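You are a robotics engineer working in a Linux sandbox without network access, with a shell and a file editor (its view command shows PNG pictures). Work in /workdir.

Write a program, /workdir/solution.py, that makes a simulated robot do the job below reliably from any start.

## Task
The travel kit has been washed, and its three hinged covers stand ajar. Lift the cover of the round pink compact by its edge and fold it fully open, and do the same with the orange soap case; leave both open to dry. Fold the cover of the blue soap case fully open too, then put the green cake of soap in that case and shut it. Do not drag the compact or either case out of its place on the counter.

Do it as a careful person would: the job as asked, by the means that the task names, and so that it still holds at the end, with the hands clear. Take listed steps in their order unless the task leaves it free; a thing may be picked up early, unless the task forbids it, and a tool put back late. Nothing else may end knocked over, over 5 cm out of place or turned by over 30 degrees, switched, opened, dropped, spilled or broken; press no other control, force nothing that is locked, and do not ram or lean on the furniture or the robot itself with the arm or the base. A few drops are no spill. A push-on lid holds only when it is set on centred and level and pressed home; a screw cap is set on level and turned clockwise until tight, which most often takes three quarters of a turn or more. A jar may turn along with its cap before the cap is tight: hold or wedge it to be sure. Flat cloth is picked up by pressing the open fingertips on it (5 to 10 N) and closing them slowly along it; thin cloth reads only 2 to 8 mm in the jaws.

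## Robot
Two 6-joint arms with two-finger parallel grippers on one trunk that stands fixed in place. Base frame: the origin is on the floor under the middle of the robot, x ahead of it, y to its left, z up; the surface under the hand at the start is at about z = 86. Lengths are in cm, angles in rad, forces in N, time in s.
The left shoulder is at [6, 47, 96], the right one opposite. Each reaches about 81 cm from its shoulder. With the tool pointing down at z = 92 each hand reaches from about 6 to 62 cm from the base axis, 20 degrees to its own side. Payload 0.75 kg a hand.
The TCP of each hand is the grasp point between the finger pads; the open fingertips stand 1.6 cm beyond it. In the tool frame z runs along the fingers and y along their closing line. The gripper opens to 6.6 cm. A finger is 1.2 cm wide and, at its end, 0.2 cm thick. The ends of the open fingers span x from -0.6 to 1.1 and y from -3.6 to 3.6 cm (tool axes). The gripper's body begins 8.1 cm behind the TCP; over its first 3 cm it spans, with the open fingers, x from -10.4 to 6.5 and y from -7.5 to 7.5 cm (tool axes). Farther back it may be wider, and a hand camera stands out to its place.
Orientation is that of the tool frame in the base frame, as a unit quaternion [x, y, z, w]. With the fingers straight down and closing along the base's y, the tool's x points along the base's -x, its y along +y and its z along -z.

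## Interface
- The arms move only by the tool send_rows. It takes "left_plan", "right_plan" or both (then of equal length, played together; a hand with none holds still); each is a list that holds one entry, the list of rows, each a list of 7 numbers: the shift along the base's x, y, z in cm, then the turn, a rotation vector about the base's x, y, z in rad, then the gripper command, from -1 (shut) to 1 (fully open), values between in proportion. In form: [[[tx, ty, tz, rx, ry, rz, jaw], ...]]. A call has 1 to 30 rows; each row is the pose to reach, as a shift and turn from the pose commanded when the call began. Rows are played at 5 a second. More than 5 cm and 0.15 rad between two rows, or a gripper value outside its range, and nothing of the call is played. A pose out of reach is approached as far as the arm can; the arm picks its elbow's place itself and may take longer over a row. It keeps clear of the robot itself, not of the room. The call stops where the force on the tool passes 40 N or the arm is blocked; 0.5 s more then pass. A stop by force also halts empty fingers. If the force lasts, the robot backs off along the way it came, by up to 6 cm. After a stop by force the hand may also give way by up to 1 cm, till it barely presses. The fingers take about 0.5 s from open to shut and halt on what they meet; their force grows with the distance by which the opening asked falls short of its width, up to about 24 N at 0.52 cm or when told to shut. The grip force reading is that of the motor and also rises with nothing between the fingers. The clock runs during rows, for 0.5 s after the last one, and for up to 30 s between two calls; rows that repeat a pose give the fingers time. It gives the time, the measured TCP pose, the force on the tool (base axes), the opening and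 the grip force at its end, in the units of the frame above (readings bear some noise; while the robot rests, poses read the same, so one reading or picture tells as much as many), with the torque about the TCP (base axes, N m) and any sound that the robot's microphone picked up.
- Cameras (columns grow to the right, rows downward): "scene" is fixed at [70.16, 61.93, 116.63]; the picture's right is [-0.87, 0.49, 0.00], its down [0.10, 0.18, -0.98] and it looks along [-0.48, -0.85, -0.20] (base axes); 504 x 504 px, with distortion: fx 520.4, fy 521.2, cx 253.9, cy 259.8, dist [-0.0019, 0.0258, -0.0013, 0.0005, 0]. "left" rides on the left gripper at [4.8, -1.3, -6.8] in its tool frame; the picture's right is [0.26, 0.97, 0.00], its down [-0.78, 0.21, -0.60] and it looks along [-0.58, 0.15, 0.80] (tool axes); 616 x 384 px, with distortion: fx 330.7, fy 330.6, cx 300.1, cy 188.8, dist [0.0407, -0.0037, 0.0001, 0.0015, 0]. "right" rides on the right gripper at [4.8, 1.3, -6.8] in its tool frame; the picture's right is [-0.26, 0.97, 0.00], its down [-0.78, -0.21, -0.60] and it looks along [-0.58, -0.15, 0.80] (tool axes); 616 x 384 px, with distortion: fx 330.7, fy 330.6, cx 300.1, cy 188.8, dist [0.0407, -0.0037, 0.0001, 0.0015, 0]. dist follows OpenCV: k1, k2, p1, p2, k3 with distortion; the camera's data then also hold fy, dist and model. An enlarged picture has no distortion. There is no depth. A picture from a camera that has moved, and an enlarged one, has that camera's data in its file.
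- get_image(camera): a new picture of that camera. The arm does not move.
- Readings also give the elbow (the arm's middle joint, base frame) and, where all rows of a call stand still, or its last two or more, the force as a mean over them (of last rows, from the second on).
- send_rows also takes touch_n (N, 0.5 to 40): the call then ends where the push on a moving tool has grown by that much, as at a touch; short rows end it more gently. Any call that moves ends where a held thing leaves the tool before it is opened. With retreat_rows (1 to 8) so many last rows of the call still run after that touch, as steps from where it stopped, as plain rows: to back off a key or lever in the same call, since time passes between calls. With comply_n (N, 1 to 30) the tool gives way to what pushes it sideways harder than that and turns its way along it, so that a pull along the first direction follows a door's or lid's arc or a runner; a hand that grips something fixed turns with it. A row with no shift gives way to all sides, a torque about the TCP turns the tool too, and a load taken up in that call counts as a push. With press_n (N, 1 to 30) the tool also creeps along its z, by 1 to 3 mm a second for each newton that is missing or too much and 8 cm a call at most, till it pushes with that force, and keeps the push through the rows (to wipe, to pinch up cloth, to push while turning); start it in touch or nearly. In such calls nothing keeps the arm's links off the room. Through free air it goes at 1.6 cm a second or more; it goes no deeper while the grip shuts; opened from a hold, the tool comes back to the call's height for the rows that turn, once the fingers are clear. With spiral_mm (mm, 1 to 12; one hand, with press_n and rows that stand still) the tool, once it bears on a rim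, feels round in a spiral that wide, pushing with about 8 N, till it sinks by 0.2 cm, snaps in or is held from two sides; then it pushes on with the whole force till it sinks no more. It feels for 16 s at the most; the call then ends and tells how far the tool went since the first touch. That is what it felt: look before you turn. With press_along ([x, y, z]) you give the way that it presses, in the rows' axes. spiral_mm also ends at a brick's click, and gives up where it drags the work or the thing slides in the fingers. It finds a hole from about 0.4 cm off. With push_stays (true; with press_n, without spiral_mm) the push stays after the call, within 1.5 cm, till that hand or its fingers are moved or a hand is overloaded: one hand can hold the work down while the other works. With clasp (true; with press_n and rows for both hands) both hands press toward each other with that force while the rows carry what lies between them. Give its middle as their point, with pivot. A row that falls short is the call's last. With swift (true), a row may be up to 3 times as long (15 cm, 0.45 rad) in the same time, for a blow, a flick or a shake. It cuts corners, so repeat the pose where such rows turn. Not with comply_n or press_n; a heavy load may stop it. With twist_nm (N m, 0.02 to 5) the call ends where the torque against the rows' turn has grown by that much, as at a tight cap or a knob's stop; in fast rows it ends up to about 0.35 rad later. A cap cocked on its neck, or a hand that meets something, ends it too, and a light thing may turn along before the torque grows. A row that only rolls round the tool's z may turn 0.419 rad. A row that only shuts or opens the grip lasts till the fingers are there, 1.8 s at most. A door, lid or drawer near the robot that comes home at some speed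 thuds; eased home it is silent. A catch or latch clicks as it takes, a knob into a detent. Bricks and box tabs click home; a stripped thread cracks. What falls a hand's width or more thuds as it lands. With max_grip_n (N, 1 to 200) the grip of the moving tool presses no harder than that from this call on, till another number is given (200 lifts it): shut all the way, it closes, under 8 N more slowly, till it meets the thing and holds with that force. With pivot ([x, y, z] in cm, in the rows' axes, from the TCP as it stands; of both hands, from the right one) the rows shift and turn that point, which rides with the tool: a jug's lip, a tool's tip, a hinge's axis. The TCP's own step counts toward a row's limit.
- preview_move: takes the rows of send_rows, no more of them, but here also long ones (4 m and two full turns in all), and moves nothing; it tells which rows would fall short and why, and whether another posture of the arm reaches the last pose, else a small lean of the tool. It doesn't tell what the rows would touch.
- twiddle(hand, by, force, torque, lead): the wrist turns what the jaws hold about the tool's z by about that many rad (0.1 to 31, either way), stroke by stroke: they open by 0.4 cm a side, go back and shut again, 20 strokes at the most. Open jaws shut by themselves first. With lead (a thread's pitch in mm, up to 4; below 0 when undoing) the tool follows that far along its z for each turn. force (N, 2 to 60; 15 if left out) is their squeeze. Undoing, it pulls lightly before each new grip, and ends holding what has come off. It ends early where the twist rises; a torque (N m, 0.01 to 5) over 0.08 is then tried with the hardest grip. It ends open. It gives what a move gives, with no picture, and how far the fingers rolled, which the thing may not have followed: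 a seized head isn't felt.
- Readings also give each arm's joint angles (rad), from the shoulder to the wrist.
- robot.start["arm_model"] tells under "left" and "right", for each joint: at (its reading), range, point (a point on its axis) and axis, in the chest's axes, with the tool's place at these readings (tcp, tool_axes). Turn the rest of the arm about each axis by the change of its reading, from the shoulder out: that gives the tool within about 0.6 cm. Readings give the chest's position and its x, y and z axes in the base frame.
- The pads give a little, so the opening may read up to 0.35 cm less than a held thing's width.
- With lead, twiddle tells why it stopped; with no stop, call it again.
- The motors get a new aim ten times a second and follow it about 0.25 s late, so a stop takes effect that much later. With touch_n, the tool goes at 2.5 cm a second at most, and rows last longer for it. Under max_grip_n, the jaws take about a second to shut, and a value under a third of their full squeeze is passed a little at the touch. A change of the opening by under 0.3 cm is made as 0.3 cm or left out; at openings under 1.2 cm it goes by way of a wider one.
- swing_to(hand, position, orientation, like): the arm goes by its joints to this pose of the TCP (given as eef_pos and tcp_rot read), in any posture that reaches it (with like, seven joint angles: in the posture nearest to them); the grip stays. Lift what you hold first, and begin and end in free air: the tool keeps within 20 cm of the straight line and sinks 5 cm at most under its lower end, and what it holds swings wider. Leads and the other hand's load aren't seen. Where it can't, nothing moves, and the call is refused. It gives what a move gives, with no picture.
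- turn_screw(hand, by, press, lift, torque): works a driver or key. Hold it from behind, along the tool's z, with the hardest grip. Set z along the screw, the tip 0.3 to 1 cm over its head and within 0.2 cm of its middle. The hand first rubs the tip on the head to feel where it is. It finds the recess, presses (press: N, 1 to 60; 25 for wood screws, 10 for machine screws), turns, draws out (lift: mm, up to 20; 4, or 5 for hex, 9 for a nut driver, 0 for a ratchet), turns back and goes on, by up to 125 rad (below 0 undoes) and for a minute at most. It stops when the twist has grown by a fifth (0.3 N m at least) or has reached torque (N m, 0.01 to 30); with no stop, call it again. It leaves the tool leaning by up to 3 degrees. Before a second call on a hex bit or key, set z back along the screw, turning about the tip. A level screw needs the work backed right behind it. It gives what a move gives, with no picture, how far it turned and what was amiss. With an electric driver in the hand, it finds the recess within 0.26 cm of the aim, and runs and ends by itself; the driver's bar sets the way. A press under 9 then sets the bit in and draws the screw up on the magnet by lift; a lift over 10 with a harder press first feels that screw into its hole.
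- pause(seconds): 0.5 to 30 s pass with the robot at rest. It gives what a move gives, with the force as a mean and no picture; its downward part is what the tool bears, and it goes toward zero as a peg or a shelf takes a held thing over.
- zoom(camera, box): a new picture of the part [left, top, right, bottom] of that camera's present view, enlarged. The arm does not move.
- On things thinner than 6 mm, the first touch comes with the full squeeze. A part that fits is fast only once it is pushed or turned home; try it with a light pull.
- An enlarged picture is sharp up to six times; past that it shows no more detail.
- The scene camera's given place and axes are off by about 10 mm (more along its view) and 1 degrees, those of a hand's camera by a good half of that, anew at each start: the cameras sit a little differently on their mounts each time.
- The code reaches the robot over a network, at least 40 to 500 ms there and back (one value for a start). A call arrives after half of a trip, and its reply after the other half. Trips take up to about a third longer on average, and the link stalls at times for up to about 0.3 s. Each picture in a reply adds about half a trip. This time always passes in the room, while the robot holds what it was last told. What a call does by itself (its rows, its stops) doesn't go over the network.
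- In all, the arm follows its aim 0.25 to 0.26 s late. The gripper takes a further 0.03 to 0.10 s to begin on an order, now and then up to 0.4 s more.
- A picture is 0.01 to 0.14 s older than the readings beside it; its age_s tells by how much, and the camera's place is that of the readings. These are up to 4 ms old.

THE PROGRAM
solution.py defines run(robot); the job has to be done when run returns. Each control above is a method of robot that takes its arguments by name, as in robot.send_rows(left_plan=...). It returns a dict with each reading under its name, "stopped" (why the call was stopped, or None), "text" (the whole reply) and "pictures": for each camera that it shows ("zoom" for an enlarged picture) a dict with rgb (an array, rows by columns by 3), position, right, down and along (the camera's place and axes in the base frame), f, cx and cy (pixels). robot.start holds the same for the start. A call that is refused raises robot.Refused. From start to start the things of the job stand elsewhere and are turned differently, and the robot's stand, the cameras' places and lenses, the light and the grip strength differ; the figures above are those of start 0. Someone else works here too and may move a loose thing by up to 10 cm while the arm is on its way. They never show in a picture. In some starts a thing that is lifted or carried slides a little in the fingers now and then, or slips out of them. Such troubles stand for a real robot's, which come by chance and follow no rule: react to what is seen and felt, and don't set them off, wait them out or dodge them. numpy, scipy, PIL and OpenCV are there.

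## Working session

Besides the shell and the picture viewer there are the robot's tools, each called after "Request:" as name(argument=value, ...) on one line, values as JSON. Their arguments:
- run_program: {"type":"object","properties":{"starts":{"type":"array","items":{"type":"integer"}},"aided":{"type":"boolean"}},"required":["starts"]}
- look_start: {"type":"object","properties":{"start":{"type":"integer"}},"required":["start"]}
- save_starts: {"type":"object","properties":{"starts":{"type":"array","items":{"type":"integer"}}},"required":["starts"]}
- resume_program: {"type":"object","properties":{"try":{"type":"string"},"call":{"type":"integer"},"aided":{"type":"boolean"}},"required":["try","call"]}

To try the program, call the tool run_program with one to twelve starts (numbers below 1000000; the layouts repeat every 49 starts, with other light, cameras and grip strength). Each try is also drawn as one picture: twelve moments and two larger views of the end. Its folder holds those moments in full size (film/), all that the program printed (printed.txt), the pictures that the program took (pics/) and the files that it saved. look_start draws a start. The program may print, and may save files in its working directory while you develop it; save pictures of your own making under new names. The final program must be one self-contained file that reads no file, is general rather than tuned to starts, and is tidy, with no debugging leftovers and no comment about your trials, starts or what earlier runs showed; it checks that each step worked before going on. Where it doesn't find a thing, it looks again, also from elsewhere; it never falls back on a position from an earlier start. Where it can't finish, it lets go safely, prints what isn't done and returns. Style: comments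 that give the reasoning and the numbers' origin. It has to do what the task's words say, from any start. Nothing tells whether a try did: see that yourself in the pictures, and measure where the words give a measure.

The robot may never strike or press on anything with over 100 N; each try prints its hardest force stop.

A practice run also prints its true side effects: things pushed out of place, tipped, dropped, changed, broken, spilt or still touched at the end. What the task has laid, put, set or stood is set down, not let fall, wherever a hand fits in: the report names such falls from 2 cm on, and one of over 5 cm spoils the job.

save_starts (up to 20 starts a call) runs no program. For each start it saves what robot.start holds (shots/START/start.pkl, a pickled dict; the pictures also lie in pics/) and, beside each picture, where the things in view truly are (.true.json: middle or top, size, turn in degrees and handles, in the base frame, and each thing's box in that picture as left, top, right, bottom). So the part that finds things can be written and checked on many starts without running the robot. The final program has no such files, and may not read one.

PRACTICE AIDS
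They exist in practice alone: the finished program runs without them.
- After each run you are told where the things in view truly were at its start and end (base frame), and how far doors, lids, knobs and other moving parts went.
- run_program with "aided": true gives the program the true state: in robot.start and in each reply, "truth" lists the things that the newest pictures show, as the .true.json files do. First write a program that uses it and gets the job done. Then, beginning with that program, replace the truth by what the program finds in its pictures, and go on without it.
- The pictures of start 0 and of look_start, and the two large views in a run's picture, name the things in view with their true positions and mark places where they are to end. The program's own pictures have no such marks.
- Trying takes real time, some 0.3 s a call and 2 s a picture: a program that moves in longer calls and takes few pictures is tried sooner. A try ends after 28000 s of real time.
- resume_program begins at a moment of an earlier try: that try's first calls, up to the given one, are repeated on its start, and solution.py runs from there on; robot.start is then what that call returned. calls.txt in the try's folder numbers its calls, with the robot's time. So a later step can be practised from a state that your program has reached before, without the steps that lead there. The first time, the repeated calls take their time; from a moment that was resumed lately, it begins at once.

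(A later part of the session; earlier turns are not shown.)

```bash
cd /workdir; cat src/20_things.py src/30_vision.py
```

```text
# ---------------------------------------------------------------- the things
# A thing's frame has its origin under its middle on the counter, x toward the hinge (across the
# soap) and y along the hinge (along the soap). Sizes are measured from outlines in pictures.

def ring(half_x, half_y, radius, z):
    """A rectangle with round corners at height z."""
    angle = np.repeat(np.arange(4), 6) * np.pi / 2 + np.tile(np.linspace(0, np.pi / 2, 6), 4)
    corner = np.repeat([[1, 1], [-1, 1], [-1, -1], [1, -1]], 6, 0) * [half_x - radius, half_y - radius]
    return np.c_[corner + radius * np.c_[np.cos(angle), np.sin(angle)], np.full(24, z)]


def slab(half_x, half_y, radius, z0, z1, lower_edge=0.0, upper_edge=0.0):
    """Corner points of a rounded block; its lower and upper edges are rounded by the given radii."""
    rings = []
    for edge, z, inward in ((lower_edge, z0, 1), (upper_edge, z1, -1)):
        for angle in (0, np.pi / 4, np.pi / 2) if edge else (0,):
            inset = edge * (1 - np.sin(angle))
            rings.append(ring(half_x - inset, half_y - inset, max(radius - inset, 0.01),
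                              z + inward * edge * (1 - np.cos(angle))))
    return np.vstack(rings)


def disc(radius, z0, z1):
    angle = np.arange(32) * np.pi / 16
    return np.vstack([np.c_[radius * np.cos(angle), radius * np.sin(angle), np.full(32, z)] for z in (z0, z1)])


def pillow():
    angle = np.arange(24) * np.pi / 12
    circle = np.c_[np.cos(angle), np.sin(angle)]
    outline = np.sign(circle) * np.abs(circle) ** (2 / 2.8) * [2.63, 4.0]
    levels = ((0.63, 0.15), (1, 0.85), (1, 1.9), (0.68, 2.45), (0.2, 2.62))
    return np.vstack([np.c_[outline * scale, np.full(24, z)] for scale, z in levels])


def box_distance(points, middle, half):
    beyond = np.abs(points - middle) - half
    return np.linalg.norm(np.maximum(beyond, 0), axis=-1) + np.minimum(beyond.max(-1), 0)


def slab_distance(points, middle, half, radius):
    """Signed distance from a block whose upright edges are rounded."""
    offset = points - middle
    aside = box_distance(offset[:, :2], 0, np.array(half[:2]) - radius)
    return box_distance(np.c_[np.maximum(aside, 0), offset[:, 2]], 0, (radius, half[2]))


class Case:
    """A soap case: an open box of 6.8 x 10 x 3.2 with 0.2 walls, and a cover with a tab."""
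    hinge, full_open = np.array([3.4, 0, 3.3]), 130 * DEG
    base = slab(3.4, 5, 1.23, 0.13, 3.12, lower_edge=0.48)
    cover = [slab(3.4, 5, 1.21, 0, 1.12, 0.52, 0.52) - [3.35, 0, 0], slab(0.5, 1.21, 0.1, 0.12, 0.4) - [6.85, 0, 0]]

    @staticmethod
    def base_distance(points):
        return np.maximum(slab_distance(points, (0, 0, 1.6), (3.4, 5, 1.6), 1.2),
                          -slab_distance(points, (0, 0, 5.3), (3.2, 4.8, 5), 1.0))

    @staticmethod
    def cover_distance(points):
        return np.minimum(slab_distance(points, (-3.4, 0, 0.55), (3.4, 5, 0.55), 1.2),
                          box_distance(points, (-7.0, 0, 0.27), (0.45, 1.2, 0.2)))


class Compact:
    """The compact: two discs of 7 cm across."""
    hinge, full_open = np.array([3.5, 0, 1.1]), 125 * DEG
    base = disc(3.5, 0.13, 1.0)
    cover = [disc(3.45, 0, 0.56) - [3.45, 0, 0]]

    @staticmethod
    def base_distance(points):
        return slab_distance(points, (0, 0, 0.5), (3.5, 3.5, 0.5), 3.5)

    @staticmethod
    def cover_distance(points):
        return slab_distance(points, (-3.5, 0, 0.3), (3.5, 3.5, 0.3), 3.5)


class Soap:
    """The cake of soap: a pillow of 5.2 x 8 x 2.6."""
    hinge, full_open = np.zeros(3), 0.0
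    base, cover = pillow(), []

    @staticmethod
    def base_distance(points):
        return box_distance(points, (0, 0, 1.3), (1.8, 3.2, 0.5)) - 0.8


def from_cover(shape, points, angle):
    """Signed distance of points in a thing's frame from its cover at this angle."""
    return shape.cover_distance((points - shape.hinge) @ about_y(angle))


class Thing:
    """A thing of the job. Its pose is (x, y, heading of its frame, angle of its cover)."""

    def __init__(self, name, shape, hue, hue_width, saturation):
        self.name, self.shape = name, shape
        self.hue, self.hue_width, self.saturation = hue, hue_width, saturation
        self.pose = None

    def frame(self, pose=None):
        x, y, heading, _ = self.pose if pose is None else pose
        return np.array([x, y, COUNTER]), about_z(heading)

    def solids(self, angle):
        """The convex parts in the thing's frame, the base first."""
        return [self.shape.base] + [part @ about_y(angle).T + self.shape.hinge for part in self.shape.cover]

    def placed(self, poses):
        """Tool poses (place, axes, ...) in the thing's frame, taken to the base frame."""
        origin, heading = self.frame()
        return [(origin + heading @ place, heading @ tool, *rest) for place, tool, *rest in poses]

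    def distance(self, points):
        """Signed distance of points in the base frame from the thing."""
        origin, heading = self.frame()
        local = (points - origin) @ heading
        distance = self.shape.base_distance(local)
        if self.shape.cover:
            distance = np.minimum(distance, from_cover(self.shape, local, self.pose[3]))
        return distance


# ---------------------------------------------------------------- pictures
# Things are measured by fitting their outline to the edge of their colour.

def inside(polygon, pixels, margin):
    """Which pixels lie in a convex polygon (in cv2.convexHull's order) or within a margin of it."""
    edge = np.roll(polygon, -1, 0) - polygon
    normal = np.c_[edge[:, 1], -edge[:, 0]] / (np.linalg.norm(edge, axis=1)[:, None] + 1e-9)
    return (pixels @ normal.T - (polygon * normal).sum(1)).max(1) < margin


def along_normals(image, pixels, normals, steps):
    where = pixels[:, None] + steps[None, :, None] * normals[:, None]
    return map_coordinates(image, [where[..., 1], where[..., 0]], order=1, mode="nearest")


def box_sums(profiles, width):
    """Means of the `width` samples up to, and of those after, each sample of the profiles' middle."""
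    total = np.cumsum(profiles, 1)
    return ((total[:, width:-width] - total[:, :-2 * width]) / width,
            (total[:, 2 * width:] - total[:, width:-width]) / width)


def peak(values, index):
    """Offset of the peaks at `index` in each row, from a parabola through their neighbours."""
    rows, index = np.arange(len(values)), np.clip(index, 1, values.shape[1] - 2)
    before, top, after = values[rows, index - 1], values[rows, index], values[rows, index + 1]
    return np.clip(0.5 * (before - after) / np.minimum(before - 2 * top + after, -1e-6), -1, 1)


def robust_step(slopes, offsets, scale, information, start):
    """The change of the parameters that best moves an outline by `offsets` pixels, under a prior
    centred on zero. Offsets far over `scale` count little. Also gives the outline's information."""
    step = np.zeros(len(start))
    for _ in range(6):
        # Neighbouring samples err alike, so each counts as if it were four times as uncertain.
        weights = 1 / (1 + ((offsets - slopes @ step) / scale) ** 2) / (2 * scale) ** 2
        gained = slopes.T @ (slopes * weights[:, None])
        step = np.linalg.solve(gained + information, slopes.T @ (weights * offsets) - information @ start)
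    return step, gained


class View:
    """A picture of a hand camera. `place` and `axes` are set to the best known camera pose."""

    def __init__(self, picture, side, gap):
        self.side, self.gap = side, gap
        self.focal = np.array([picture["f"], picture.get("fy", picture["f"])])
        self.centre = np.array([picture["cx"], picture["cy"]])
        self.distortion = picture.get("dist", np.zeros(5))
        place, mount = camera_mount(side)
        tool = axes(np.array(picture["right"]), np.array(picture["down"])) @ mount.T
        self.joints = inverse(side, np.array(picture["position"]) - tool @ place, tool)
        self.place, self.axes = place, mount

        # The counter is grey, so the nearly grey pixels give the colour cast.
        image = cv2.GaussianBlur(picture["rgb"].astype(np.float32), (0, 0), 0.7)
        some = image[::4, ::4].reshape(-1, 3)
        top = some.max(1)
        grey = some[(top > 50) & (top < 235) & (top - some.min(1) < 0.3 * top)]
        if len(grey) > 100:
            image /= np.median(grey / grey.mean(1, keepdims=True), axis=0).astype(np.float32)
        self.channels = red, green, blue = cv2.split(image)
        a, b = red - (green + blue) / 2, 0.866 * (green - blue)
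        self.value = image.max(2)
        self.hue = np.degrees(np.arctan2(b, a))
        self.saturation = np.hypot(a, b) / (self.value + 12)  # the 12 keeps dark noise colourless
        self.free = np.ones(self.value.shape, np.uint8)
        self.colours = {}

    def colour(self, thing):
        """How strongly each pixel has the thing's colour."""
        if thing not in self.colours:
            off = np.abs((self.hue - thing.hue + 180) % 360 - 180)
            self.colours[thing] = self.saturation * np.clip((thing.hue_width + 12 - off) / 12, 0, 1)
        return self.colours[thing]

    def pixels(self, points):
        local = (points - self.place) @ self.axes
        flat = local[:, :2] / np.maximum(local[:, 2:], 0.3)
        r2 = np.minimum((flat ** 2).sum(1, keepdims=True), 2.5)
        k1, k2, p1, p2, _ = self.distortion
        skew = 2 * flat[:, :1] * flat[:, 1:] * [p1, p2] + (r2 + 2 * flat ** 2) * [p2, p1]
        return (flat * (1 + k1 * r2 + k2 * r2 ** 2) + skew) * self.focal + self.centre

    def ground(self, pixel, height):
        """The point at this height that a pixel shows, or None above the horizon."""
        ray = self.axes @ np.r_[(pixel - self.centre) / self.focal, 1]
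        return self.place + ray * (height - self.place[2]) / ray[2] if ray[2] < -0.15 else None

    def hull(self, solid):
        return cv2.convexHull(self.pixels(solid).astype(np.float32))[:, 0]

    def hide(self, solids):
        """Mark what lies behind these convex solids as unseen."""
        for solid in solids:
            polygon = np.round(self.hull(solid)).astype(np.int32)
            cv2.fillConvexPoly(self.free, polygon, 0)
            cv2.polylines(self.free, [polygon], True, 0, 9)

    def sees(self, pixels):
        size = np.array(self.free.shape[::-1])
        column, row = np.clip(np.round(pixels), 0, size - 1).astype(int).T
        return ((pixels > 4) & (pixels < size - 5)).all(1) & (self.free[row, column] > 0)

    def outline(self, solids):
        """Points every 4 pixels on the joint outline of convex solids, with outward normals in
        the picture and the number of their solid."""
        corners = [self.pixels(solid) for solid in solids]
        hulls = [cv2.convexHull(c.astype(np.float32), returnPoints=False)[:, 0] for c in corners]
        found = []
        for k, (solid, corner, first) in enumerate(zip(solids, corners, hulls)):
            second = np.roll(first, -1)
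            edge = corner[second] - corner[first]
            length = np.linalg.norm(edge, axis=1) + 1e-9
            run = np.r_[0, np.cumsum(length)]
            at = np.linspace(0, run[-1], int(np.clip(run[-1] / 4, 4, 500)), endpoint=False) + 1e-6
            i = np.searchsorted(run, at) - 1
            share = ((at - run[i]) / length[i])[:, None]
            points = solid[first[i]] * (1 - share) + solid[second[i]] * share
            keep = np.ones(len(at), bool)
            for other in set(range(len(solids))) - {k}:
                keep &= ~inside(corners[other][hulls[other]], self.pixels(points), 2.5)
            found.append(np.c_[points, edge[i, 1] / length[i], -edge[i, 0] / length[i], np.full(len(at), k)][keep])
        found = np.vstack(found)
        return found[:, :3], found[:, 3:5], found[:, 5]

    def slopes(self, points, normals, motions):
        """Pixels that outline points move along their normals, for a unit of each motion."""
        now = self.pixels(points)
        return np.array([((self.pixels(points + 1e-4 * m) - now) * normals).sum(1) / 1e-4 for m in motions]).T

    def colour_edges(self, thing, pixels, normals, reach):
        """Where along the normals the thing's colour ends, and whether it does so at all."""
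        steps = np.arange(-reach - 3, reach + 3.1, 0.5)
        inner, outer = box_sums(along_normals(self.colour(thing), pixels, normals, steps), 5)
        drop = (inner - outer) / (inner + 0.15) * (inner > thing.saturation) * (outer < 0.7 * inner)
        drop *= 1 - 0.3 * (steps[5:-5] / (reach + 1)) ** 2  # of two edges, rather the nearer
        # Hue is blurred more than brightness: the steepest change nearby is the exact edge.
        rgb = np.stack([along_normals(channel, pixels, normals, steps) for channel in self.channels], -1)
        steep = np.linalg.norm(np.gradient(rgb, axis=1), axis=2)
        best = (steep * (np.abs(np.arange(len(steps)) - drop.argmax(1)[:, None] - 5.5) <= 3)).argmax(1)
        return steps[best] + 0.5 * peak(steep, best), drop.max(1) > 0.2


def rigid_motions(points, origin):
    return [*np.eye(3), *[np.cross(axis, points - origin) for axis in np.eye(3)]]


class Fit:
    """A thing's outline fitted to a view. `change` is how the thing appears moved from the frame
    (origin, heading) and cover angle that were expected: shift, turn vector, cover angle."""

    def __init__(self, view, thing, origin, heading, angle, spread, reaches=(14, 10, 7, 4, 3, 3)):
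        self.change, self.gained, self.quality, self.seen = np.zeros(7), np.zeros((7, 7)), 0.0, 0.0
        prior = np.linalg.inv(spread)
        for reach in reaches:
            place, frame = origin + self.change[:3], turn(self.change[3:6]) @ heading
            self.solids = [solid @ frame.T + place for solid in thing.solids(angle + self.change[6])]
            points, normals, part = view.outline(self.solids)
            pixels = view.pixels(points)
            visible = view.sees(pixels)
            if visible.sum() < 20:
                self.quality = 0.0
                return
            points, normals, part, pixels = points[visible], normals[visible], part[visible], pixels[visible]
            offsets, found = view.colour_edges(thing, pixels, normals, reach)
            swing = np.cross(frame[:, 1], points - place - frame @ thing.shape.hinge) * (part > 0)[:, None]
            slopes = view.slopes(points, normals, rigid_motions(points, place) + [swing])
            step, self.gained = robust_step(slopes[found], offsets[found], reach / 5, prior, self.change)
            self.change += step
            # Quality: the share of the visible outline that lies on an edge, to about a pixel.
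            self.quality = np.mean(found * np.exp(-0.5 * ((offsets - slopes @ step) / 1.0) ** 2))
            self.seen = visible.mean()


def guess_poses(view, thing, angles):
    """Likely poses of a thing in a view: for each patch of its colour, those headings and cover
    angles whose outline has that colour just inside it and not just outside."""
    mask = ((view.colour(thing) > thing.saturation) & (view.free > 0)).astype(np.uint8)
    _, _, stats, _ = cv2.connectedComponentsWithStats(cv2.morphologyEx(mask, cv2.MORPH_CLOSE, np.ones((5, 5))))
    guesses = []
    for left, top, width, height, area in sorted(stats[1:].tolist(), key=lambda s: -s[4])[:5]:
        middle = np.array([left + width / 2, top + height / 2])
        spot = view.ground(middle, COUNTER + 2.5)
        if spot is None:
            continue
        per_cm = view.focal[0] / max((spot - view.place) @ view.axes[:, 2], 5)
        if not 8 < area / per_cm ** 2 < 220:  # cm2: from the compact's rim to an open case
            continue
        # A window of 24 cm round the patch, at 4 pixels a cm.
        scale = 4 / per_cm
        warp = np.c_[np.eye(2) * scale, 48 - middle * scale]
        window = cv2.warpAffine(cv2.GaussianBlur(mask.astype(np.float32), (0, 0), 0.4 / scale), warp, (96, 96))
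        ranked = []
        for heading in np.arange(0, 360 if thing.shape.cover else 180, 15) * DEG:
            for angle in angles:
                hulls = [view.hull(solid @ about_z(heading).T + [*spot[:2], COUNTER]) * scale
                         for solid in thing.solids(angle)[:2]]
                corner = (np.vstack(hulls).min(0) + np.vstack(hulls).max(0)) / 2 - 36
                shape = np.zeros((72, 72), np.float32)
                for hull in hulls:
                    cv2.fillConvexPoly(shape, np.round((hull - corner) * 8).astype(np.int32), 1, shift=3)
                band = shape - cv2.blur(shape, (7, 7))
                _, match, _, at = cv2.minMaxLoc(cv2.matchTemplate(window, band, cv2.TM_CCORR))
                shift = (np.array(at) - warp[:, 2] - corner) / scale
                moved = view.ground(middle + shift, COUNTER + 2.5)
                if moved is not None:
                    ranked.append((match / np.linalg.norm(band), np.r_[moved[:2], heading, angle]))
        chosen = []
        for _, pose in sorted(ranked, key=lambda r: -r[0]):
            if len(chosen) < 5 and all(np.abs(wrap(pose[2:] - other[2:])).max() > 25 * DEG for other in chosen):
                chosen.append(pose)
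        guesses += chosen
    return guesses


# The last 4 cm of a finger as the hand camera sees it: tip and back corners in the tool frame.
FINGER_END = np.array([[x, y, z] for z, xs, ys in ((1.6, (0.69, -0.3), (0.02, 0.17)), (-2.4, (1.5, -1.72), (0.4, 1.9)))
                       for x in xs for y in ys])


def fit_fingers(view, spread):
    """The camera's error on its mount (shift, turn vector), from the dark fingers' outline.
    Also gives its information and the share of the outline that fits."""
    light = np.clip(view.value / np.median(view.value[:200, 230:390]), 0, 0.8)
    place, mount = camera_mount(view.side)
    error, prior = np.zeros(6), np.linalg.inv(spread)
    for reach in (50, 40, 25, 15, 8, 5, 3, 3):
        view.place, view.axes = place + error[:3], turn(error[3:]) @ mount
        points, normals, _ = view.outline(both_fingers(FINGER_END, view.gap))
        keep = (points[:, 2] > -1.3) & view.sees(view.pixels(points))
        if keep.sum() < 20:
            return error, None, 0.0
        points, normals = points[keep], normals[keep]
        width = int(max(3, 0.6 * reach))
        steps = np.arange(-reach - width / 2, reach + width / 2 + 0.1, 0.5)
        inner, outer = box_sums(along_normals(light, view.pixels(points), normals, steps), width)
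        best, found = (outer - inner).argmax(1), (outer - inner).max(1) > 0.06
        offsets = steps[best + width] + 0.25 + 0.5 * peak(outer - inner, best)
        slopes = -view.slopes(points, normals, rigid_motions(points, view.place))
        step, gained = robust_step(slopes[found], offsets[found], reach / 5, prior, error)
        error += step
    return error, gained, np.mean(found & (np.abs(offsets) < 1))
```

```bash
cd /workdir; cat src/40_world.py src/50_arm.py
```

```text
# ---------------------------------------------------------------- what is known
# The hands are not where their readings say. One Kalman filter therefore estimates, from all
# pictures, the things' poses together with each arm's errors: six joint offsets, the shift (3)
# and tilt (2) of its foot, and the shift (3) and turn (3) of its camera on the mount.

ARM_SPREAD = np.r_[np.array([0.8, 1, 1, 2.5, 2.5, 2.5]) * DEG, [0.4] * 3, [0.5 * DEG] * 2, [0.6] * 3, [0.5 * DEG] * 3]
# What that model leaves unexplained in one picture: shift, turn, cover angle.
VIEW_NOISE = np.diag(np.r_[[0.08] * 3, [0.4 * DEG] * 3, 0.7 * DEG] ** 2)
NEW_SPREAD = np.array([2.0, 2.0, 15 * DEG, 15 * DEG])  # of a pose that was only guessed
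POSE_PARTS = [0, 1, 5, 6]  # where a pose's four numbers stand among those of a Fit
GOOD_FIT = 0.55  # right fits reach 0.6 to 0.95

# The counter is bare round the kit and in front of it. Clutter begins this far behind and beside
# the kit's outer things, and is this tall: a jug and cups on the right, spools on the left.
TALL_CLUTTER = 14.5
CLUTTER = [("compact", (3.5, -18), TALL_CLUTTER), ("compact", (16, -5.5), 6), ("orange", (5, 18), 6)]
# A row of machines stands along the wall. Their low feet begin 6 cm before it, and a lever rises
# from HEADROOM to overhang the counter by 12.5 cm.
BACK_ROW, HEADROOM = 73.0, 24.0
TRUNK_RADIUS = 6.0


class World:
    def __init__(self):
        # Hue (degrees), its width and the least saturation, from pictures under many lights.
        self.compact = Thing("the pink compact", Compact, 338, 22, 0.10)
        self.orange = Thing("the orange case", Case, 27, 16, 0.20)
        self.blue = Thing("the blue case", Case, 221, 16, 0.20)
        self.soap = Thing("the soap", Soap, 135, 12, 0.12)
        self.things = [self.compact, self.orange, self.blue, self.soap]
        self.state = np.zeros(50)
        self.spread = np.diag(np.r_[ARM_SPREAD, ARM_SPREAD, np.tile(NEW_SPREAD, 4)] ** 2)
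        self.slot = {"left": slice(0, 17), "right": slice(17, 34)}
        self.slot.update({thing: slice(34 + 4 * k, 38 + 4 * k) for k, thing in enumerate(self.things)})

    def tool_pose(self, side, q, errors=None):
        """The true pose of the TCP at these joint readings."""
        errors = self.state[self.slot[side]] if errors is None else errors
        place, tool = forward(side, q + errors[:6])
        tilt = turn([*errors[9:11], 0])
        return tilt @ (place - shoulder(side)) + shoulder(side) + errors[6:9], tilt @ tool

    def joints(self, side, place, tool):
        """The joint readings at which the TCP truly has this pose."""
        errors = self.state[self.slot[side]]
        tilt = turn([*errors[9:11], 0])
        place = (place - shoulder(side) - errors[6:9]) @ tilt + shoulder(side)
        return inverse(side, place, tilt.T @ tool) - errors[:6]

    def clearance(self, points, but=()):
        """The least distance of these points from the things (but those named) and from the parts
        of the counter that hold clutter. Glass and dark levers do not show well in pictures, so
        the hand stays out of those parts altogether."""
        x, height = points[:, 0], points[:, 2] - COUNTER
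        if any(thing.pose is None for thing in self.things):
            return height.min() - TALL_CLUTTER
        distances = [thing.distance(points) for thing in self.things if thing not in but]
        for neighbour, (back, aside), tall in CLUTTER:
            corner = getattr(self, neighbour).pose[:2] + [back, aside]
            middle = (corner[0] + 50, corner[1] + np.sign(aside) * 50, COUNTER)
            distances.append(slab_distance(points, middle, (50, 50, tall), 5))
        distances += [np.maximum(BACK_ROW - 6 - x, height - 4.5), BACK_ROW - x,
                      np.maximum(BACK_ROW - 12.5 - x, (HEADROOM - height - 0.55 * (x - BACK_ROW)) * 0.88),
                      np.hypot(x, points[:, 1]) - TRUNK_RADIUS]
        return min(distance.min() for distance in distances)

    def room(self, place, tool, opening, but=()):
        """The hand's clearance at a pose, counting that of its body over the counter."""
        points = hand_points(opening) @ tool.T + place
        return min(self.clearance(points, but), points[-len(HAND_BODY):, 2].min() - COUNTER - 0.5)

    def camera_pose(self, side, q, errors=None):
        errors = self.state[self.slot[side]] if errors is None else errors
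        place, tool = self.tool_pose(side, q, errors)
        offset, mount = camera_mount(side)
        return place + tool @ (offset + errors[11:14]), tool @ turn(errors[14:]) @ mount

    def set_camera(self, view):
        """Give a view its best known camera pose, and mask its fingers."""
        view.place, view.axes = self.camera_pose(view.side, view.joints)
        place, tool = self.tool_pose(view.side, view.joints)
        view.free[:] = 1
        view.hide([finger @ tool.T + place for finger in both_fingers(finger_points(np.array([0, 6.0]), 2), view.gap)])

    def update(self, effect, noise, change, gained):
        """Take in a fit that had `effect @ spread @ effect.T + noise` as its prior."""
        prior = np.linalg.inv(effect @ self.spread @ effect.T + noise)
        gain = self.spread @ effect.T @ prior
        self.state += gain @ change
        self.spread -= gain @ (np.linalg.inv(prior) - np.linalg.inv(prior + gained)) @ gain.T
        for thing in self.things:
            if thing.pose is not None:
                thing.pose = self.state[self.slot[thing]].copy()

    def learn_mount(self, view):
        """Calibrate a camera on its fingers, before any thing was measured with it."""
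        effect = np.eye(len(self.state))[self.slot[view.side]][11:]
        noise = np.diag(np.r_[[0.05] * 3, [0.2 * DEG] * 3] ** 2)
        error, gained, quality = fit_fingers(view, effect @ self.spread @ effect.T + noise)
        if quality > 0.7:
            self.update(effect, noise, error - effect @ self.state, gained)
        return quality > 0.7

    def reset(self, thing, pose, spread=NEW_SPREAD):
        """Forget all about a thing but this rough pose."""
        slot = self.slot[thing]
        thing.pose = self.state[slot] = np.array(pose, float)
        self.spread[slot, :] = self.spread[:, slot] = 0
        self.spread[slot, slot] = np.diag(spread ** 2)

    def arm_effect(self, view, origin):
        """How each of the arm's errors makes a thing at `origin` appear shifted and turned."""
        effect = np.zeros((7, len(self.state)))
        slot = self.slot[view.side]
        for k, nudge in enumerate(np.eye(17) * 1e-4):
            place, frame = self.camera_pose(view.side, view.joints, self.state[slot] + nudge)
            back = view.axes @ frame.T
            effect[:6, slot.start + k] = np.r_[back @ (origin - place) + view.place - origin, turn_vector(back)] / 1e-4
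        return effect

    def track(self, view, thing):
        """Refine a thing's pose if the view shows it where it was believed to be."""
        origin, heading = thing.frame()
        effect = self.arm_effect(view, origin)
        effect[POSE_PARTS, self.slot[thing]] = np.eye(4)
        spread = effect @ self.spread @ effect.T + VIEW_NOISE
        fit = Fit(view, thing, origin, heading, thing.pose[3], spread)
        # 30 is far out for a chi-square of seven numbers: the thing has moved, or this is not it.
        if fit.quality < GOOD_FIT or fit.seen < 0.5 or fit.change @ np.linalg.solve(spread, fit.change) > 30:
            return None
        self.update(effect, VIEW_NOISE, fit.change, fit.gained)
        self.set_camera(view)
        return fit

    def fit_free(self, view, thing, pose, spread):
        """Fit a thing near a supposed pose without learning from it. Gives the fit and the pose."""
        origin, heading = thing.frame(pose)
        effect = self.arm_effect(view, origin)
        own = np.zeros((7, 4))
        own[POSE_PARTS, range(4)] = spread
        whole = effect @ self.spread @ effect.T + VIEW_NOISE + own @ own.T
        fit = Fit(view, thing, origin, heading, pose[3], whole)
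        scaled = np.linalg.solve(whole, fit.change)
        if fit.change @ scaled > 30:
            fit.quality = 0.0
        return fit, pose + spread * (own.T @ scaled)

    def candidates(self, view, thing):
        """Fits of a thing anywhere in a view, with their poses."""
        angles = np.arange(0, thing.shape.full_open + 0.1, 16 * DEG)
        found = [self.fit_free(view, thing, pose, NEW_SPREAD) for pose in guess_poses(view, thing, angles)]
        return [(fit, pose) for fit, pose in found if fit.seen > 0.5]

    def find(self, views, thing):
        """Search views for a thing. Each candidate is tried in all of them, since one view alone
        can mistake which way a cover faces, or take clutter of a like colour for the thing."""
        for view in views:
            self.set_camera(view)
        found = sorted((c for view in views for c in self.candidates(view, thing)), key=lambda c: -c[0].quality)
        tried = []
        for fit, pose in found:
            if fit.quality < GOOD_FIT or len(tried) == 8:
                break
            if any(np.all(np.abs(np.r_[pose[:2] - other[:2], wrap(pose[2:] - other[2:])]) < NEW_SPREAD)
                   for _, other in tried):
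                continue
            fits = [self.fit_free(view, thing, pose, NEW_SPREAD / 2)[0] for view in views]
            tried.append((sum(f.seen ** 2 * (f.quality - 0.5) for f in fits if f.seen > 0.5), pose))
        if not tried or max(score for score, _ in tried) <= 0:
            return False
        self.reset(thing, max(tried, key=lambda t: t[0])[1])
        tracked = False
        for view in views:
            self.set_camera(view)
            tracked |= self.track(view, thing) is not None
        return tracked


# ---------------------------------------------------------------- moving an arm

SAFE_ROOM = 3.0  # clearance wanted on the way; the hand's place is known to about half a centimetre


class Blocked(Exception):
    """A move was stopped before its end."""


def joint_lag(q):
    """Where friction and weight leave each joint (rad off its command) after it has moved
    backward (first row) and forward (second row). The shoulder's share grows with the reach."""
    reach = UPPER_ARM * np.sin(q[1] + CRANK) + FOREARM * np.sin(q[1] + q[2])
    return np.array([[0.17, 0.055 * reach, 0.8, 0.25, 0.25, 0.2], [-0.19, 0.3, -0.2, -0.25, -0.25, -0.2]]) * DEG


def between(postures, step=0.1):
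    """Postures at most `step` rad apart along the way through these."""
    return np.vstack([np.linspace(a, b, int(np.abs(b - a).max() / step) + 2)[1:]
                      for a, b in zip(postures, postures[1:])])


class Arm:
    """Moves one arm along paths of joint readings, commanding ahead by each joint's lag."""

    def __init__(self, robot, world, side):
        self.robot, self.world, self.side = robot, world, side
        self.read(robot.start)
        self.opening = FULL_GAP  # as commanded
        self.command = self.aim = self.q
        self.forwards = np.zeros(6, int)  # the way that each joint last moved
        self.extra_lag = np.zeros((2, 6))
        self.in_step = False  # whether self.command is what the robot holds
        # High in front of the own shoulder, out of the other arm's way.
        self.parked = inverse(side, shoulder(side) + [22, 0, 19], about_y(np.pi))

    def read(self, reply):
        self.reply = reply
        self.q = np.delete(reply[self.side + "_joint angles"], 2)  # the third reading is a dummy
        self.gap = reply[self.side + "_finger_gap"]

    def pose(self, q=None):
        return self.world.tool_pose(self.side, self.q if q is None else q)

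    def joints(self, place, tool):
        return self.world.joints(self.side, place, tool)

    def room(self, postures, opening=FULL_GAP, but=()):
        return min(self.world.room(*self.pose(q), opening, but) for q in postures)

    def send(self, steps, **options):
        """Play (joint command, opening) rows. The robot takes them relative to its last command."""
        place, tool = forward(self.side, self.command)
        rows = []
        for q, opening in steps:
            to_place, to_tool = forward(self.side, q)
            rows.append([*(to_place - place), *turn_vector(to_tool @ tool.T), 2 * opening / FULL_GAP - 1])
        self.read(self.robot.send_rows(**{self.side + "_plan": [np.array(rows).tolist()]}, **options))
        self.command, self.opening = steps[-1]
        if self.reply["stopped"]:
            self.command = self.aim = self.q
            self.in_step = False
            raise Blocked(self.reply["stopped"])

    def rows_between(self, q0, q1, pace):
        """Rows needed at `pace` cm a row; a row may turn the tool by 0.15 rad at most."""
        place0, tool0 = forward(self.side, q0)
        place1, tool1 = forward(self.side, q0 + (q1 - q0) / 100)
        return max(1, int(np.ceil(max(100 * np.linalg.norm(place1 - place0) / pace, np.abs(q1 - q0).max() / 0.15,
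                                      100 * np.linalg.norm(turn_vector(tool1 @ tool0.T)) / 0.11))))

    def follow(self, path, pace=3.0, hold=1, touching=False, **options):
        """Go through these postures."""
        steps, command = [], self.command
        for goal in path:
            start = self.aim
            count = max(self.rows_between(start, goal, pace), self.rows_between(goal, start, pace))
            self.forwards = np.where(np.abs(goal - start) > 0.03 * DEG, goal > start, self.forwards).astype(int)
            for aim in np.linspace(start, goal, count + 1)[1:]:
                target = aim - (joint_lag(aim) + self.extra_lag)[self.forwards, range(6)]
                parts = self.rows_between(command, target, 4.5)
                steps += [(q, self.opening) for q in np.linspace(command, target, parts + 1)[1:]]
                command = target
            self.aim = goal
        steps += steps[-1:] * hold
        for first in range(0, len(steps), 18):  # 18 rows turn the tool by well under half a turn
            self.send(steps[first:first + 18], **options)
        if not touching:
            missed = self.q - self.aim
            self.extra_lag[self.forwards, range(6)] += 0.6 * np.clip(missed, -0.6 * DEG, 0.6 * DEG)

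    def line(self, place, tool, pace=1.5, **options):
        """Move the TCP straight to a pose."""
        start, start_tool = self.pose(self.aim)
        swing = turn_vector(tool @ start_tool.T)
        count = int(max(np.linalg.norm(place - start) / 1.5, np.linalg.norm(swing) / 0.1)) + 1
        path = [self.joints(start + share * (place - start), turn(share * swing) @ start_tool)
                for share in np.arange(1, count + 1) / count]
        if joint_margin(np.array(path)) < -0.12:
            raise Blocked("a straight move leaves the arm's reach")
        self.follow(path, pace=pace, **options)

    def settle(self, tolerance=0.12):
        """Correct what is left between the aim and the readings."""
        goal = self.aim
        for _ in range(3):
            if np.linalg.norm(forward(self.side, self.q)[0] - forward(self.side, goal)[0]) < tolerance:
                break
            self.aim = np.where(np.abs(goal - self.q) > 0.07 * DEG, self.q, goal)
            self.follow([goal])

    def set_opening(self, opening, rows=3, **options):
        self.send([(self.command, opening)] * rows, **options)

    def get_in_step(self):
        """Only a swing gives the robot an absolute command; a short one upward is harmless."""
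        q = np.clip(self.q - [0, 0.05, 0, 0, 0, 0], JOINT_LOW - 0.1, JOINT_HIGH + 0.05)
        place, tool = forward(self.side, q)
        self.read(self.robot.swing_to(hand=self.side, position=place.tolist(), like=np.insert(q, 2, 0).tolist(),
                                      orientation=Rotation.from_matrix(tool).as_quat().tolist()))
        self.command, self.aim, self.in_step = q, self.q, not self.reply["stopped"]

    def travel(self, goal):
        """Go to a posture, with the shoulder and elbow drawn in on the way as far as room demands."""
        if not self.in_step:
            self.get_in_step()
        wanted = min(SAFE_ROOM, self.room([self.aim, goal], self.opening) - 0.2)
        routes = []
        for share, lift in ((0, 0), (0.3, 0), (0.3, 0.2), (0.6, 0), (0.6, 0.3), (1, 0), (1, 0.3)):
            corners = [q + (share * (self.parked - q) - [0, lift, 0, 0, 0, 0]) * [0, 1, 1, 0, 0, 0] for q in (self.aim, goal)]
            routes.append((self.room(between([self.aim, *corners, goal]), self.opening), corners if share else []))
            if routes[-1][0] >= wanted:
                break
        corners = max(routes, key=lambda route: route[0])[1]
        self.follow(between([self.aim, *corners, goal], 0.6), hold=2)

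    def look(self):
        picture = self.robot.get_image(camera=self.side)["pictures"][self.side]
        view = View(picture, self.side, FULL_GAP if self.opening == FULL_GAP else self.gap)
        self.world.set_camera(view)
        return view

    def viewpoint(self, target, distance, tool, up=0.08):
        """The posture for seeing `target` between the open fingers, `up` rad over the picture's middle."""
        offset, mount = camera_mount(self.side)
        return self.joints(target - tool @ (offset + distance * unit(mount @ [0, -up, 1])), tool)

    def look_down_on(self, target, distance, swing=0.0):
        """Take a picture of a spot from above, from the shoulder's side turned by `swing`."""
        heading = np.arctan2(*(target - shoulder(self.side))[1::-1]) + swing
        for lean in np.array([-8, 0, 8, 16, 24, 32]) * DEG:
            q = self.viewpoint(target, distance, about_z(heading) @ about_y(np.pi - lean))
            if joint_margin(q) > 0 and self.room([q]) > 1:
                self.travel(q)
                return self.look()
        return None

    def lookout(self, thing, near):
        """A posture for a close picture of a thing that differs little from the posture `near`,
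        so that the arm errs alike in both, and from which the way there is free. With its cost."""
        tool = self.pose(near)[1]
        upright = np.cross(tool[:, 2], -UP)
        found = [(np.inf, None)]
        for steeper, distance in ((0, 21), (0.4, 21), (0, 25), (0.4, 25), (0.8, 23), (-0.3, 23), (0.4, 30), (0.8, 30)):
            q = self.viewpoint(thing.frame()[0] + 3.5 * UP, distance, turn(steeper * upright) @ tool, up=0.17)
            if joint_margin(q) > 0 and np.abs(q - near).max() < 1.5:
                room = min(self.room([q]), self.room(between([q, near], 0.15), 0.0) + 1)
                if room > 1:
                    found.append((shortfall(room, SAFE_ROOM) + 0.02 * len(found), q))
                if room > SAFE_ROOM:
                    break
        return min(found, key=lambda f: f[0])

    def park(self):
        self.travel(self.parked)
```

```bash
cd /workdir; cat src/60_open.py src/70_job.py; cat dev.py exp.py build.sh; cat tplan.py tstroke.py clutter.py
```

```text
# ---------------------------------------------------------------- opening a cover
# The hinges are stiffer than the bases are heavy: a cover that is simply lifted tips its base.
# So one hand does both jobs. The shut fingers go in from the side; the lower one holds the base
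# down by its rim, and the upper one lifts the cover by its edge as they spread. The hand rolls
# so that neither finger slides on what it touches, for a sliding finger would drag the base.


class Stroke(NamedTuple):
    """One spreading of the fingers, on the +y side of a thing's frame."""
    held: tuple  # where the lower finger presses on the base
    lifted: tuple  # where the upper finger meets the cover's edge, from the hinge in the cover's frame
    backs: tuple  # how far behind their tips the two fingers touch
    across: tuple  # and where: 0.5 in their middle, 1 at their edge nearest the hinge
    until: float  # the greatest cover angle (degrees)
    bearings: range  # from where the hand may come (degrees): 0 is the front, 90 the side
    slope: float = None  # if given, the hand does not roll but keeps this slope (degrees)


# A case takes two strokes: its slit is only wide enough at the front, and from there the fingers
# cannot spread all the way. The figures come from the shapes: the shut fingers pass the slit with
# 3 mm to spare, and the gripper's wide rail stays as high over the counter as can be. From the
# front, the lower finger is braced against the wall, so the upper one may slide on the cover.
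STROKES = {Case: [Stroke((-3.2, 0, 3.2), (-7.45, 0, 0.07), (1.1, 2.8), (0.5, 0.5), 62, range(0, 13, 6)),
                  Stroke((-3.0, 4.4, 3.2), (-6.55, 4.55, 0), (1.05, 2.85), (1, 0.55), 66, range(14, 71, 7)),
                  Stroke((-2.6, 4.7, 3.2), (-6.2, 4.85, 0), (0.95, 2.85), (1, 0.65), 62, range(70, 111, 5)),
                  Stroke((-3.2, 0, 3.2), None, (3.3, 0), (0.5, 0), 180, range(0, 7, 6), 56),
                  Stroke((-3.2, 2.4, 3.2), None, (3.4, 0), (1, 0), 180, range(12, 37, 6), 56),
                  Stroke((-3.2, 2.4, 3.2), None, (4.4, 0), (1, 0), 180, range(6, 37, 6), 48),
                  Stroke((-1.9, 4.8, 3.2), (-4.3, 5, 0), (1.4, 3.4), (1, 1), 180, range(26, 125, 7)),
                  Stroke((-2.1, 4.8, 3.2), (-4.7, 5, 0), (1.2, 4.2), (1, 1), 180, range(26, 125, 7))],
           Compact: [Stroke((-1.2, 2.5, 1.0), (-4.0, 3.45, 0), (0, 2.4), (1, 1), 180, range(32, 100, 6))]}
APPROACH = 4.0  # the fingers go in and out along their own axis by this far
OVERSHOOT = 10 * DEG  # past the hinge's stop: 2 mm of error at the fingers amount to about that


@cache
def spread_poses(shape, stroke, flank, upper, bearing):
    """Poses (place, tool axes, opening, cover angle) of a stroke in the thing's frame. `flank` is
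    the side (+-y) that it works on and `upper` the finger (+-y) that lifts."""
    held = np.array(stroke.held) * [1, flank, 1]
    toward = np.array([-np.cos(bearing), flank * np.sin(bearing), np.tan((stroke.slope or 39) * DEG)])

    def contact(lifting, opening):
        high, low, _, outer = finger_section(stroke.backs[lifting])
        return np.array([(high + low) / 2 + (high - low) * (stroke.across[lifting] - 0.5) * upper * flank,
                         upper * (2 * lifting - 1) * (opening / 2 + outer), TIP - stroke.backs[lifting]])

    def pose(opening, angle):
        if stroke.slope:
            tool = axes(-toward, upper * np.array([1, 0, 0.7]))[:, [2, 1, 0]] * [-1, 1, 1]
        else:
            # The span between the fingers' contacts is the chord from the held place to the edge.
            span = contact(1, opening) - contact(0, opening)
            angles = np.arange(10, 170, 2) * DEG
            chords = [shape.hinge + about_y(a) @ (np.array(stroke.lifted) * [1, flank, 1]) - held for a in angles]
            lengths = np.linalg.norm(chords, axis=1)
            angle = np.interp(np.linalg.norm(span), lengths, angles)
            chord = np.array([np.interp(angle, angles, part) for part in np.transpose(chords)])
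            tool = axes(chord, toward) @ axes(span, -UP).T
        place = held - tool @ contact(0, opening)
        # Where another part of the finger gets to the cover first, the cover is farther on.
        finger = both_fingers(FINGER, opening)[upper < 0] @ tool.T + place
        while from_cover(shape, finger, angle).min() < -0.05:
            angle += DEG
        return place, tool, opening, angle

    # The gripper cannot step by under 0.3 cm, nor stop between shut and 1.2 cm.
    poses = [pose(0.0, 20 * DEG)]
    for opening in np.linspace(1.3, FULL_GAP, 15):
        if poses[-1][3] < min(stroke.until * DEG, shape.full_open + OVERSHOOT):
            poses.append(pose(opening, poses[-1][3]))
    return poses


def backed_off(pose, distance):
    place, tool, *rest = pose
    return (place - distance * tool[:, 2], tool, *rest)


def opening_choices(thing):
    """Strokes whose shut fingers fit under the cover as it stands, each with the slit to spare."""
    for stroke in STROKES[thing.shape]:
        if stroke.until * DEG > thing.pose[3] + 15 * DEG:
            for flank, upper, bearing in product((1, -1), (1, -1), stroke.bearings):
                poses = spread_poses(thing.shape, stroke, flank, upper, bearing * DEG)
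                place, tool = poses[0][:2]
                slit = from_cover(thing.shape, np.vstack(both_fingers(FINGER, 0)) @ tool.T + place, thing.pose[3]).min()
                if slit > 0.15 and poses[0][3] < thing.pose[3]:
                    yield poses, slit, (STROKES[thing.shape].index(stroke), flank, upper, bearing)


def plan_opening(world, arms, thing):
    """The arm, lookout and poses that open a cover further with the most room to spare."""
    plans = []
    for stroke, slit, info in opening_choices(thing):
        poses = thing.placed([backed_off(stroke[0], APPROACH), *stroke, backed_off(stroke[-1], APPROACH)])
        for arm in arms:
            postures = np.array([arm.joints(place, tool) for place, tool, _, _ in poses])
            margin, jerk = joint_margin(postures), np.abs(np.diff(postures[1:-1], axis=0)).max()
            if margin < 0 or jerk > 0.8:
                continue
            room = min(world.room(*pose[:3], but=[thing]) for pose in poses[:3] + poses[4:-2:2] + poses[-2:])
            if room > 0:
                cost = 3 * shortfall(room, SAFE_ROOM) + shortfall(margin, 0.25) + shortfall(slit, 0.6) + 0.1 * (info[3] * DEG - 1.1) ** 2
                plans.append((cost, arm, postures[0], stroke, info + (room, slit, margin, jerk)))
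    complete = []
    for cost, arm, entry, stroke, info in sorted(plans, key=lambda plan: plan[0])[:10]:
        extra, lookout = arm.lookout(thing, entry)
        if lookout is not None:
            complete.append((cost + extra, arm, lookout, stroke, info + (extra,)))
    if not complete:
        raise GiveUp(f"no hand can get at the cover of {thing.name} {len(plans)}")
    return min(complete, key=lambda plan: plan[0])[1:]


class Job:
    def __init__(self, robot):
        self.robot, self.world = robot, World()
        self.arms = [Arm(robot, self.world, side) for side in SIDES]

    def survey(self):
        """Calibrate the cameras and find all four things from six pictures of the counter."""
        views = []
        for arm in self.arms:
            arm.park()
        for arm in self.arms:
            near = -SIDES[arm.side]
            own = [arm.look_down_on(np.array([43, near * y, COUNTER]), 44) for y in (18, 1, -16)]
            any(self.world.learn_mount(view) for view in own)
            views += own
            arm.park()
        for thing in self.world.things:
            print(thing.name, self.world.find(views, thing))

    def measure(self, arm, thing, tool):
        """Measure a thing from close by, the tool held as it will be for the work."""
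        target = thing.frame()[0] + 3 * UP
        for distance in (20, 23, 26, 30, 34):
            place = arm.viewpoint(target, distance, tool)
            q = arm.joints(place, tool)
            if joint_margin(q) > 0 and free_room(self.world, place, tool, FULL_GAP) > 3:
                break
        arm.travel(q)
        view = arm.look()
        return self.world.track(view, thing) or self.world.find([view], thing)

    def spread(self, arm, thing, stroke):
        origin, heading = thing.frame()
        poses = [(origin + heading @ place, heading @ tool, opening) for place, tool, opening, _ in stroke]
        place, tool, _ = poses[0]
        arm.set_opening(0)
        arm.line(place - 4.5 * tool[:, 2] + 0.2 * UP, tool, pace=2.5)
        arm.line(place - 2.0 * tool[:, 2] + 0.2 * UP, tool)
        arm.settle()
        arm.line(place + 0.2 * UP, tool, pace=0.7)
        arm.line(place - 0.25 * UP, tool, touching=True)
        for place, tool, opening in poses[1:]:
            arm.follow([arm.joints(place - 0.25 * UP, tool)], [opening], touching=True)
        arm.follow([arm.joints(place, tool)], [opening - 0.8], touching=True)
        arm.line(place - 6 * tool[:, 2], tool)
        arm.set_opening(FULL_GAP)
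        self.world.reset(thing, [*thing.pose[:3], min(stroke[-1][3], thing.shape.full_open)], NEW_SPREAD / 2)

    def open_cover(self, thing):
        for _ in range(4):
            arm, stroke, info = plan_opening(self.world, self.arms, thing)
            print('plan', arm.side, np.round(info, 2))
            ok = self.measure(arm, thing, thing.frame()[1] @ stroke[0][1])
            self.spread(arm, thing, stroke)
            ok = self.measure(arm, thing, thing.frame()[1] @ stroke[0][1])
            if thing.pose[3] > thing.shape.full_open - 4 * DEG:
                break
        arm.park()


# ======== development hooks
import pickle as _pk, time as _time
np.set_printoptions(precision=2, suppress=True, linewidth=200)
_LOG = []; _VIEWS = []; _T = {}; _N = [0]; _VERB = [False]; _JOB = []
def _truth_of(th):
    if th.pose is None or not _T.get('t'): return None
    nb = {Case: 'soap case', Compact: 'powder compact', Soap: 'cake of soap'}[th.shape]
    nl = {Case: 'soap case lid', Compact: 'compact lid', Soap: None}[th.shape]
    bs = [t for t in _T['t'] if t['name'] == nb]
    if not bs: return None
    b = min(bs, key=lambda t: np.hypot(*(np.array(t['centre'][:2]) - th.pose[:2])))
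    ls = [t for t in _T['t'] if t['name'] == nl]
    a = min(ls, key=lambda t: np.linalg.norm(np.array(t['pivot']) - b['centre']))['now'] if ls else 0
    return [*b['centre'], b['yaw'], b['tilt'], a]
class _Robot:
    def __init__(s, r): s.r = r; s.start = r.start; s.Refused = r.Refused; _T['t'] = r.start.get('truth')
    def __getattr__(s, n):
        def call(**k):
            r = getattr(s.r, n)(**k); _N[0] += 1
            if r.get('truth'): _T['t'] = r['truth']
            if n == 'get_image': _T['pic'] = r['pictures'][k['camera']]
            if r.get('stopped'): print('  #%d STOP' % _N[0], r['stopped'])
            snd = [l for l in r['text'].split('\n') if 'sound' in l.lower() or 'heard' in l.lower()]
            if snd: print('  #%d' % _N[0], snd)
            return r
        return call
_follow = Arm.follow
def _f(s, path, *a, **k):
    try: _follow(s, path, *a, **k)
    finally:
        _LOG.append((_N[0], s.side, s.aim.copy(), s.command.copy(), s.q.copy(), s.forwards.copy(), k.get('touching', False), s.extra_lag.copy()))
        if _VERB[0]:
            e = forward(s.side, s.q)[0] - forward(s.side, s.aim)[0]
            print('  #%d err' % _N[0], e, 'gap %.2f/%.2f' % (s.gap, s.opening), 'F', np.round(s.reply[s.side + '_wrist_force']), 'g%.0f' % s.reply[s.side + '_gripper_force'], [_truth_of(t) for t in _VERB[0]])
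Arm.follow = _f
_look = Arm.look
def _l(s):
    v = _look(s); v.n = _N[0]; _VIEWS.append(dict(n=_N[0], side=s.side, gap=v.gap, pic={**_T['pic'], 'rgb': None}, truth=_T['t'], state=s.world.state.copy(), poses=[t.pose for t in s.world.things])); v.rgb = _T['pic']['rgb']; v.k = len(_VIEWS) - 1
    return v
Arm.look = _l
_track = World.track
def _t(s, view, th):
    before = th.pose.copy(); f = _track(s, view, th)
    if view.k >= 6:
        print(' #%d view %d' % (view.n, view.k), th.name[4:], 'q %.2f seen %.2f' % (f.quality, f.seen) if f else 'LOST', 'est', np.r_[th.pose[:2], th.pose[2:] / DEG - [90, 0]], 'chg', f.change[:3] if f else '', 'true', _truth_of(th))
        im = np.ascontiguousarray(view.rgb[..., ::-1]); o, h = th.frame()
        for u in view.pixels(view.outline([x @ h.T + o for x in th.solids(th.pose[3])])[0]):
            if abs(u).max() < 2000: cv2.circle(im, tuple(np.round(u).astype(int)), 1, (0, 255, 255), -1)
        cv2.imwrite('ov%02d_%s.jpg' % (view.k, th.name.split()[1]), im)
    return f
World.track = _t
def _save():
    _pk.dump((_LOG, _VIEWS), open('log.pkl', 'wb'))
def run(robot):
    try:
        J = Job(_Robot(robot)); J.survey()
        for t in J.world.things: print(t.name, None if t.pose is None else np.r_[t.pose[:2], t.pose[2:]/DEG-[90,0]], _truth_of(t))
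        for t in (J.world.compact, J.world.orange):
            _VERB[0] = [t]
            J.open_cover(t)
    finally: _save()
#!/bin/bash
# ./build.sh exp : core + hooks + exp.py ; ./build.sh dev : core + hooks ; ./build.sh : final
cd /workdir
case "$1" in
exp) cat src/*.py dev.py exp.py > solution.py;;
dev) cat src/*.py dev.py devrun.py > solution.py;;
*) cat src/*.py > solution.py;;
esac
python3 -m py_compile solution.py && rm -rf __pycache__
import pickle,sys,time,glob
exec(''.join(open(f).read() for f in sorted(glob.glob('src/*.py'))))
import functools; spread_poses=functools.cache(spread_poses)
np.set_printoptions(precision=2,suppress=True,linewidth=200)
L=pickle.load(open('layouts.pkl','rb'))
class R: start=pickle.load(open('shots/0/start.pkl','rb'))
for s in [int(a) for a in sys.argv[1:]]:
    J=Job(R);W=J.world;o=L[s];line='%2d'%s
    for k,a in(('compact',50),('orange',29.8),('blue',29.8),('soap',0)): W.reset(getattr(W,k),[*o[k][:2],(o[k][2]+90)*DEG,a*DEG])
    for th in W.things[:3]:
        while th.pose[3]<th.shape.full_open:
            try: arm,lk,st,info=plan_opening(W,J.arms,th)
            except GiveUp as e:
                line+=' | %s FAIL at %.0f %s'%(th.name[4],th.pose[3]/DEG,str(e)[-3:])
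                th.pose[3]=66*DEG if th.pose[3]<0.6 else th.shape.full_open;continue
            line+=' | %s%d%+d%+d b%d'%(arm.side[0],*info[:4])+(' r%.1f'%info[4])*int(info[4]<2)+(' s%.2f'%info[5])*int(info[5]<0.3)+(' m%.2f'%info[6])*int(info[6]<0.12)+(' j%.1f'%info[7])*int(info[7]>0.5)+(' x%.1f'%info[8])*int(info[8]>0.15);th.pose[3]=min(st[-1][3],th.shape.full_open)
    print(line,flush=True)
import pickle,sys,time,glob
exec(''.join(open(f).read() for f in sorted(glob.glob('src/*.py'))))
np.set_printoptions(precision=2,suppress=True,linewidth=200)
FIN=finger_points(np.r_[np.arange(0,5,0.1),5:9.2:0.7],9)
for shape in STROKES:
  for k,st in enumerate(STROKES[shape]):
      if len(sys.argv)>1 and shape.__name__[1]+str(k) not in sys.argv: continue
      for b in (st.bearings[0],st.bearings[len(st.bearings)//2],st.bearings[-1]):
        P=spread_poses(shape,st,1,1,b*DEG);f=lambda p,t,o,i:both_fingers(FIN,o)[i]@t.T+p
        print(shape.__name__[1]+str(k),b,' '.join('[a%.0f g%.1f el%.0f az%.0f]'%(a/DEG,o,np.arcsin(-t[2,2])/DEG,np.arctan2(-t[1,2],t[0,2])/DEG) for p,t,o,a in (P[0],P[1],P[-1])),
         'low %.1f'%min((HAND_BODY@t.T+p)[:,2].min() for p,t,o,a in P),'slit %.2f'%from_cover(shape,f(*P[0][:3],0),(50 if shape is Compact else 29.8 if st.until<100 else 62)*DEG).min(),
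         'A-base %.2f B-base %.2f'%tuple(min(shape.base_distance(f(p,t,o,i)).min() for p,t,o,a in P) for i in(1,0)),'tipz %.1f'%min(f(p,t,o,1)[:,2].min() for p,t,o,a in P),'body %.1f'%min(from_cover(shape,HAND_BODY@t.T+p,a).min() for p,t,o,a in P))
import numpy as np,pickle
from lay import things
LAY=pickle.load(open('/workdir/layouts.pkl','rb'))
def _tray(s):
    for k in(s,s+49):
        if k<60:
            for t in things(k):
                if t['name']=='stud tray': return np.array(t['centre'][:2])
TRAY=[_tray(s) for s in range(49)]
def _box(P,lo,hi):
    lo,hi=np.array(lo,float),np.array(hi,float);q=np.abs(P-(lo+hi)/2)-(hi-lo)/2
def _cyl(P,c,r,h):
    q=np.c_[np.linalg.norm(P[:,:2]-c,axis=1)-r,P[:,2]-h];return np.linalg.norm(np.maximum(q,0),axis=1)+np.minimum(q.max(1),0)
def _cap(P,a,b,r):
    a,b=np.array(a,float),np.array(b,float);t=np.clip((P-a)@(b-a)/((b-a)@(b-a)),0,1);return np.linalg.norm(P-a-t[:,None]*(b-a),axis=1)-r
def true_clutter(s,P):
    s%=49;c=np.array(LAY[s]['compact'][:2]);P=P-[0,0,86];T=P-[*TRAY[s],0]
    return dict(jug=min(_cyl(P,c+[9.9,-25],6.2,14.5).min(),_cap(P-[*(c+[9.9,-25]),0],(0,0,13.5),(-3.5,6.1,13.8),0.8).min()),cup=_cyl(P,c+[19.9,-9],2.9,6).min(),tray=_box(T,(-4.5,-6,0),(4.5,6,1.4)).min(),
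      sew=min(_box(T,(13,4.5,0),(35,45,4.5)).min(),_box(T,(18,7,0),(35,45,30)).min()),press=min(_box(T,(15,-14.5,0),(35,-3.5,3)).min(),_box(T,(19,-12,0),(35,-6,23)).min()),
      lever=_cap(T,(8.5,-9,31.6),(27.2,-9,21.2),1.7).min(),btray=_box(T,(22,-43,0),(35,-22,6)).min(),spool=_box(T,(-2,19.5,0),(6.5,23.5,5.2)).min(),trunk=(np.linalg.norm(P[:,:2],axis=1)-4).min())
```

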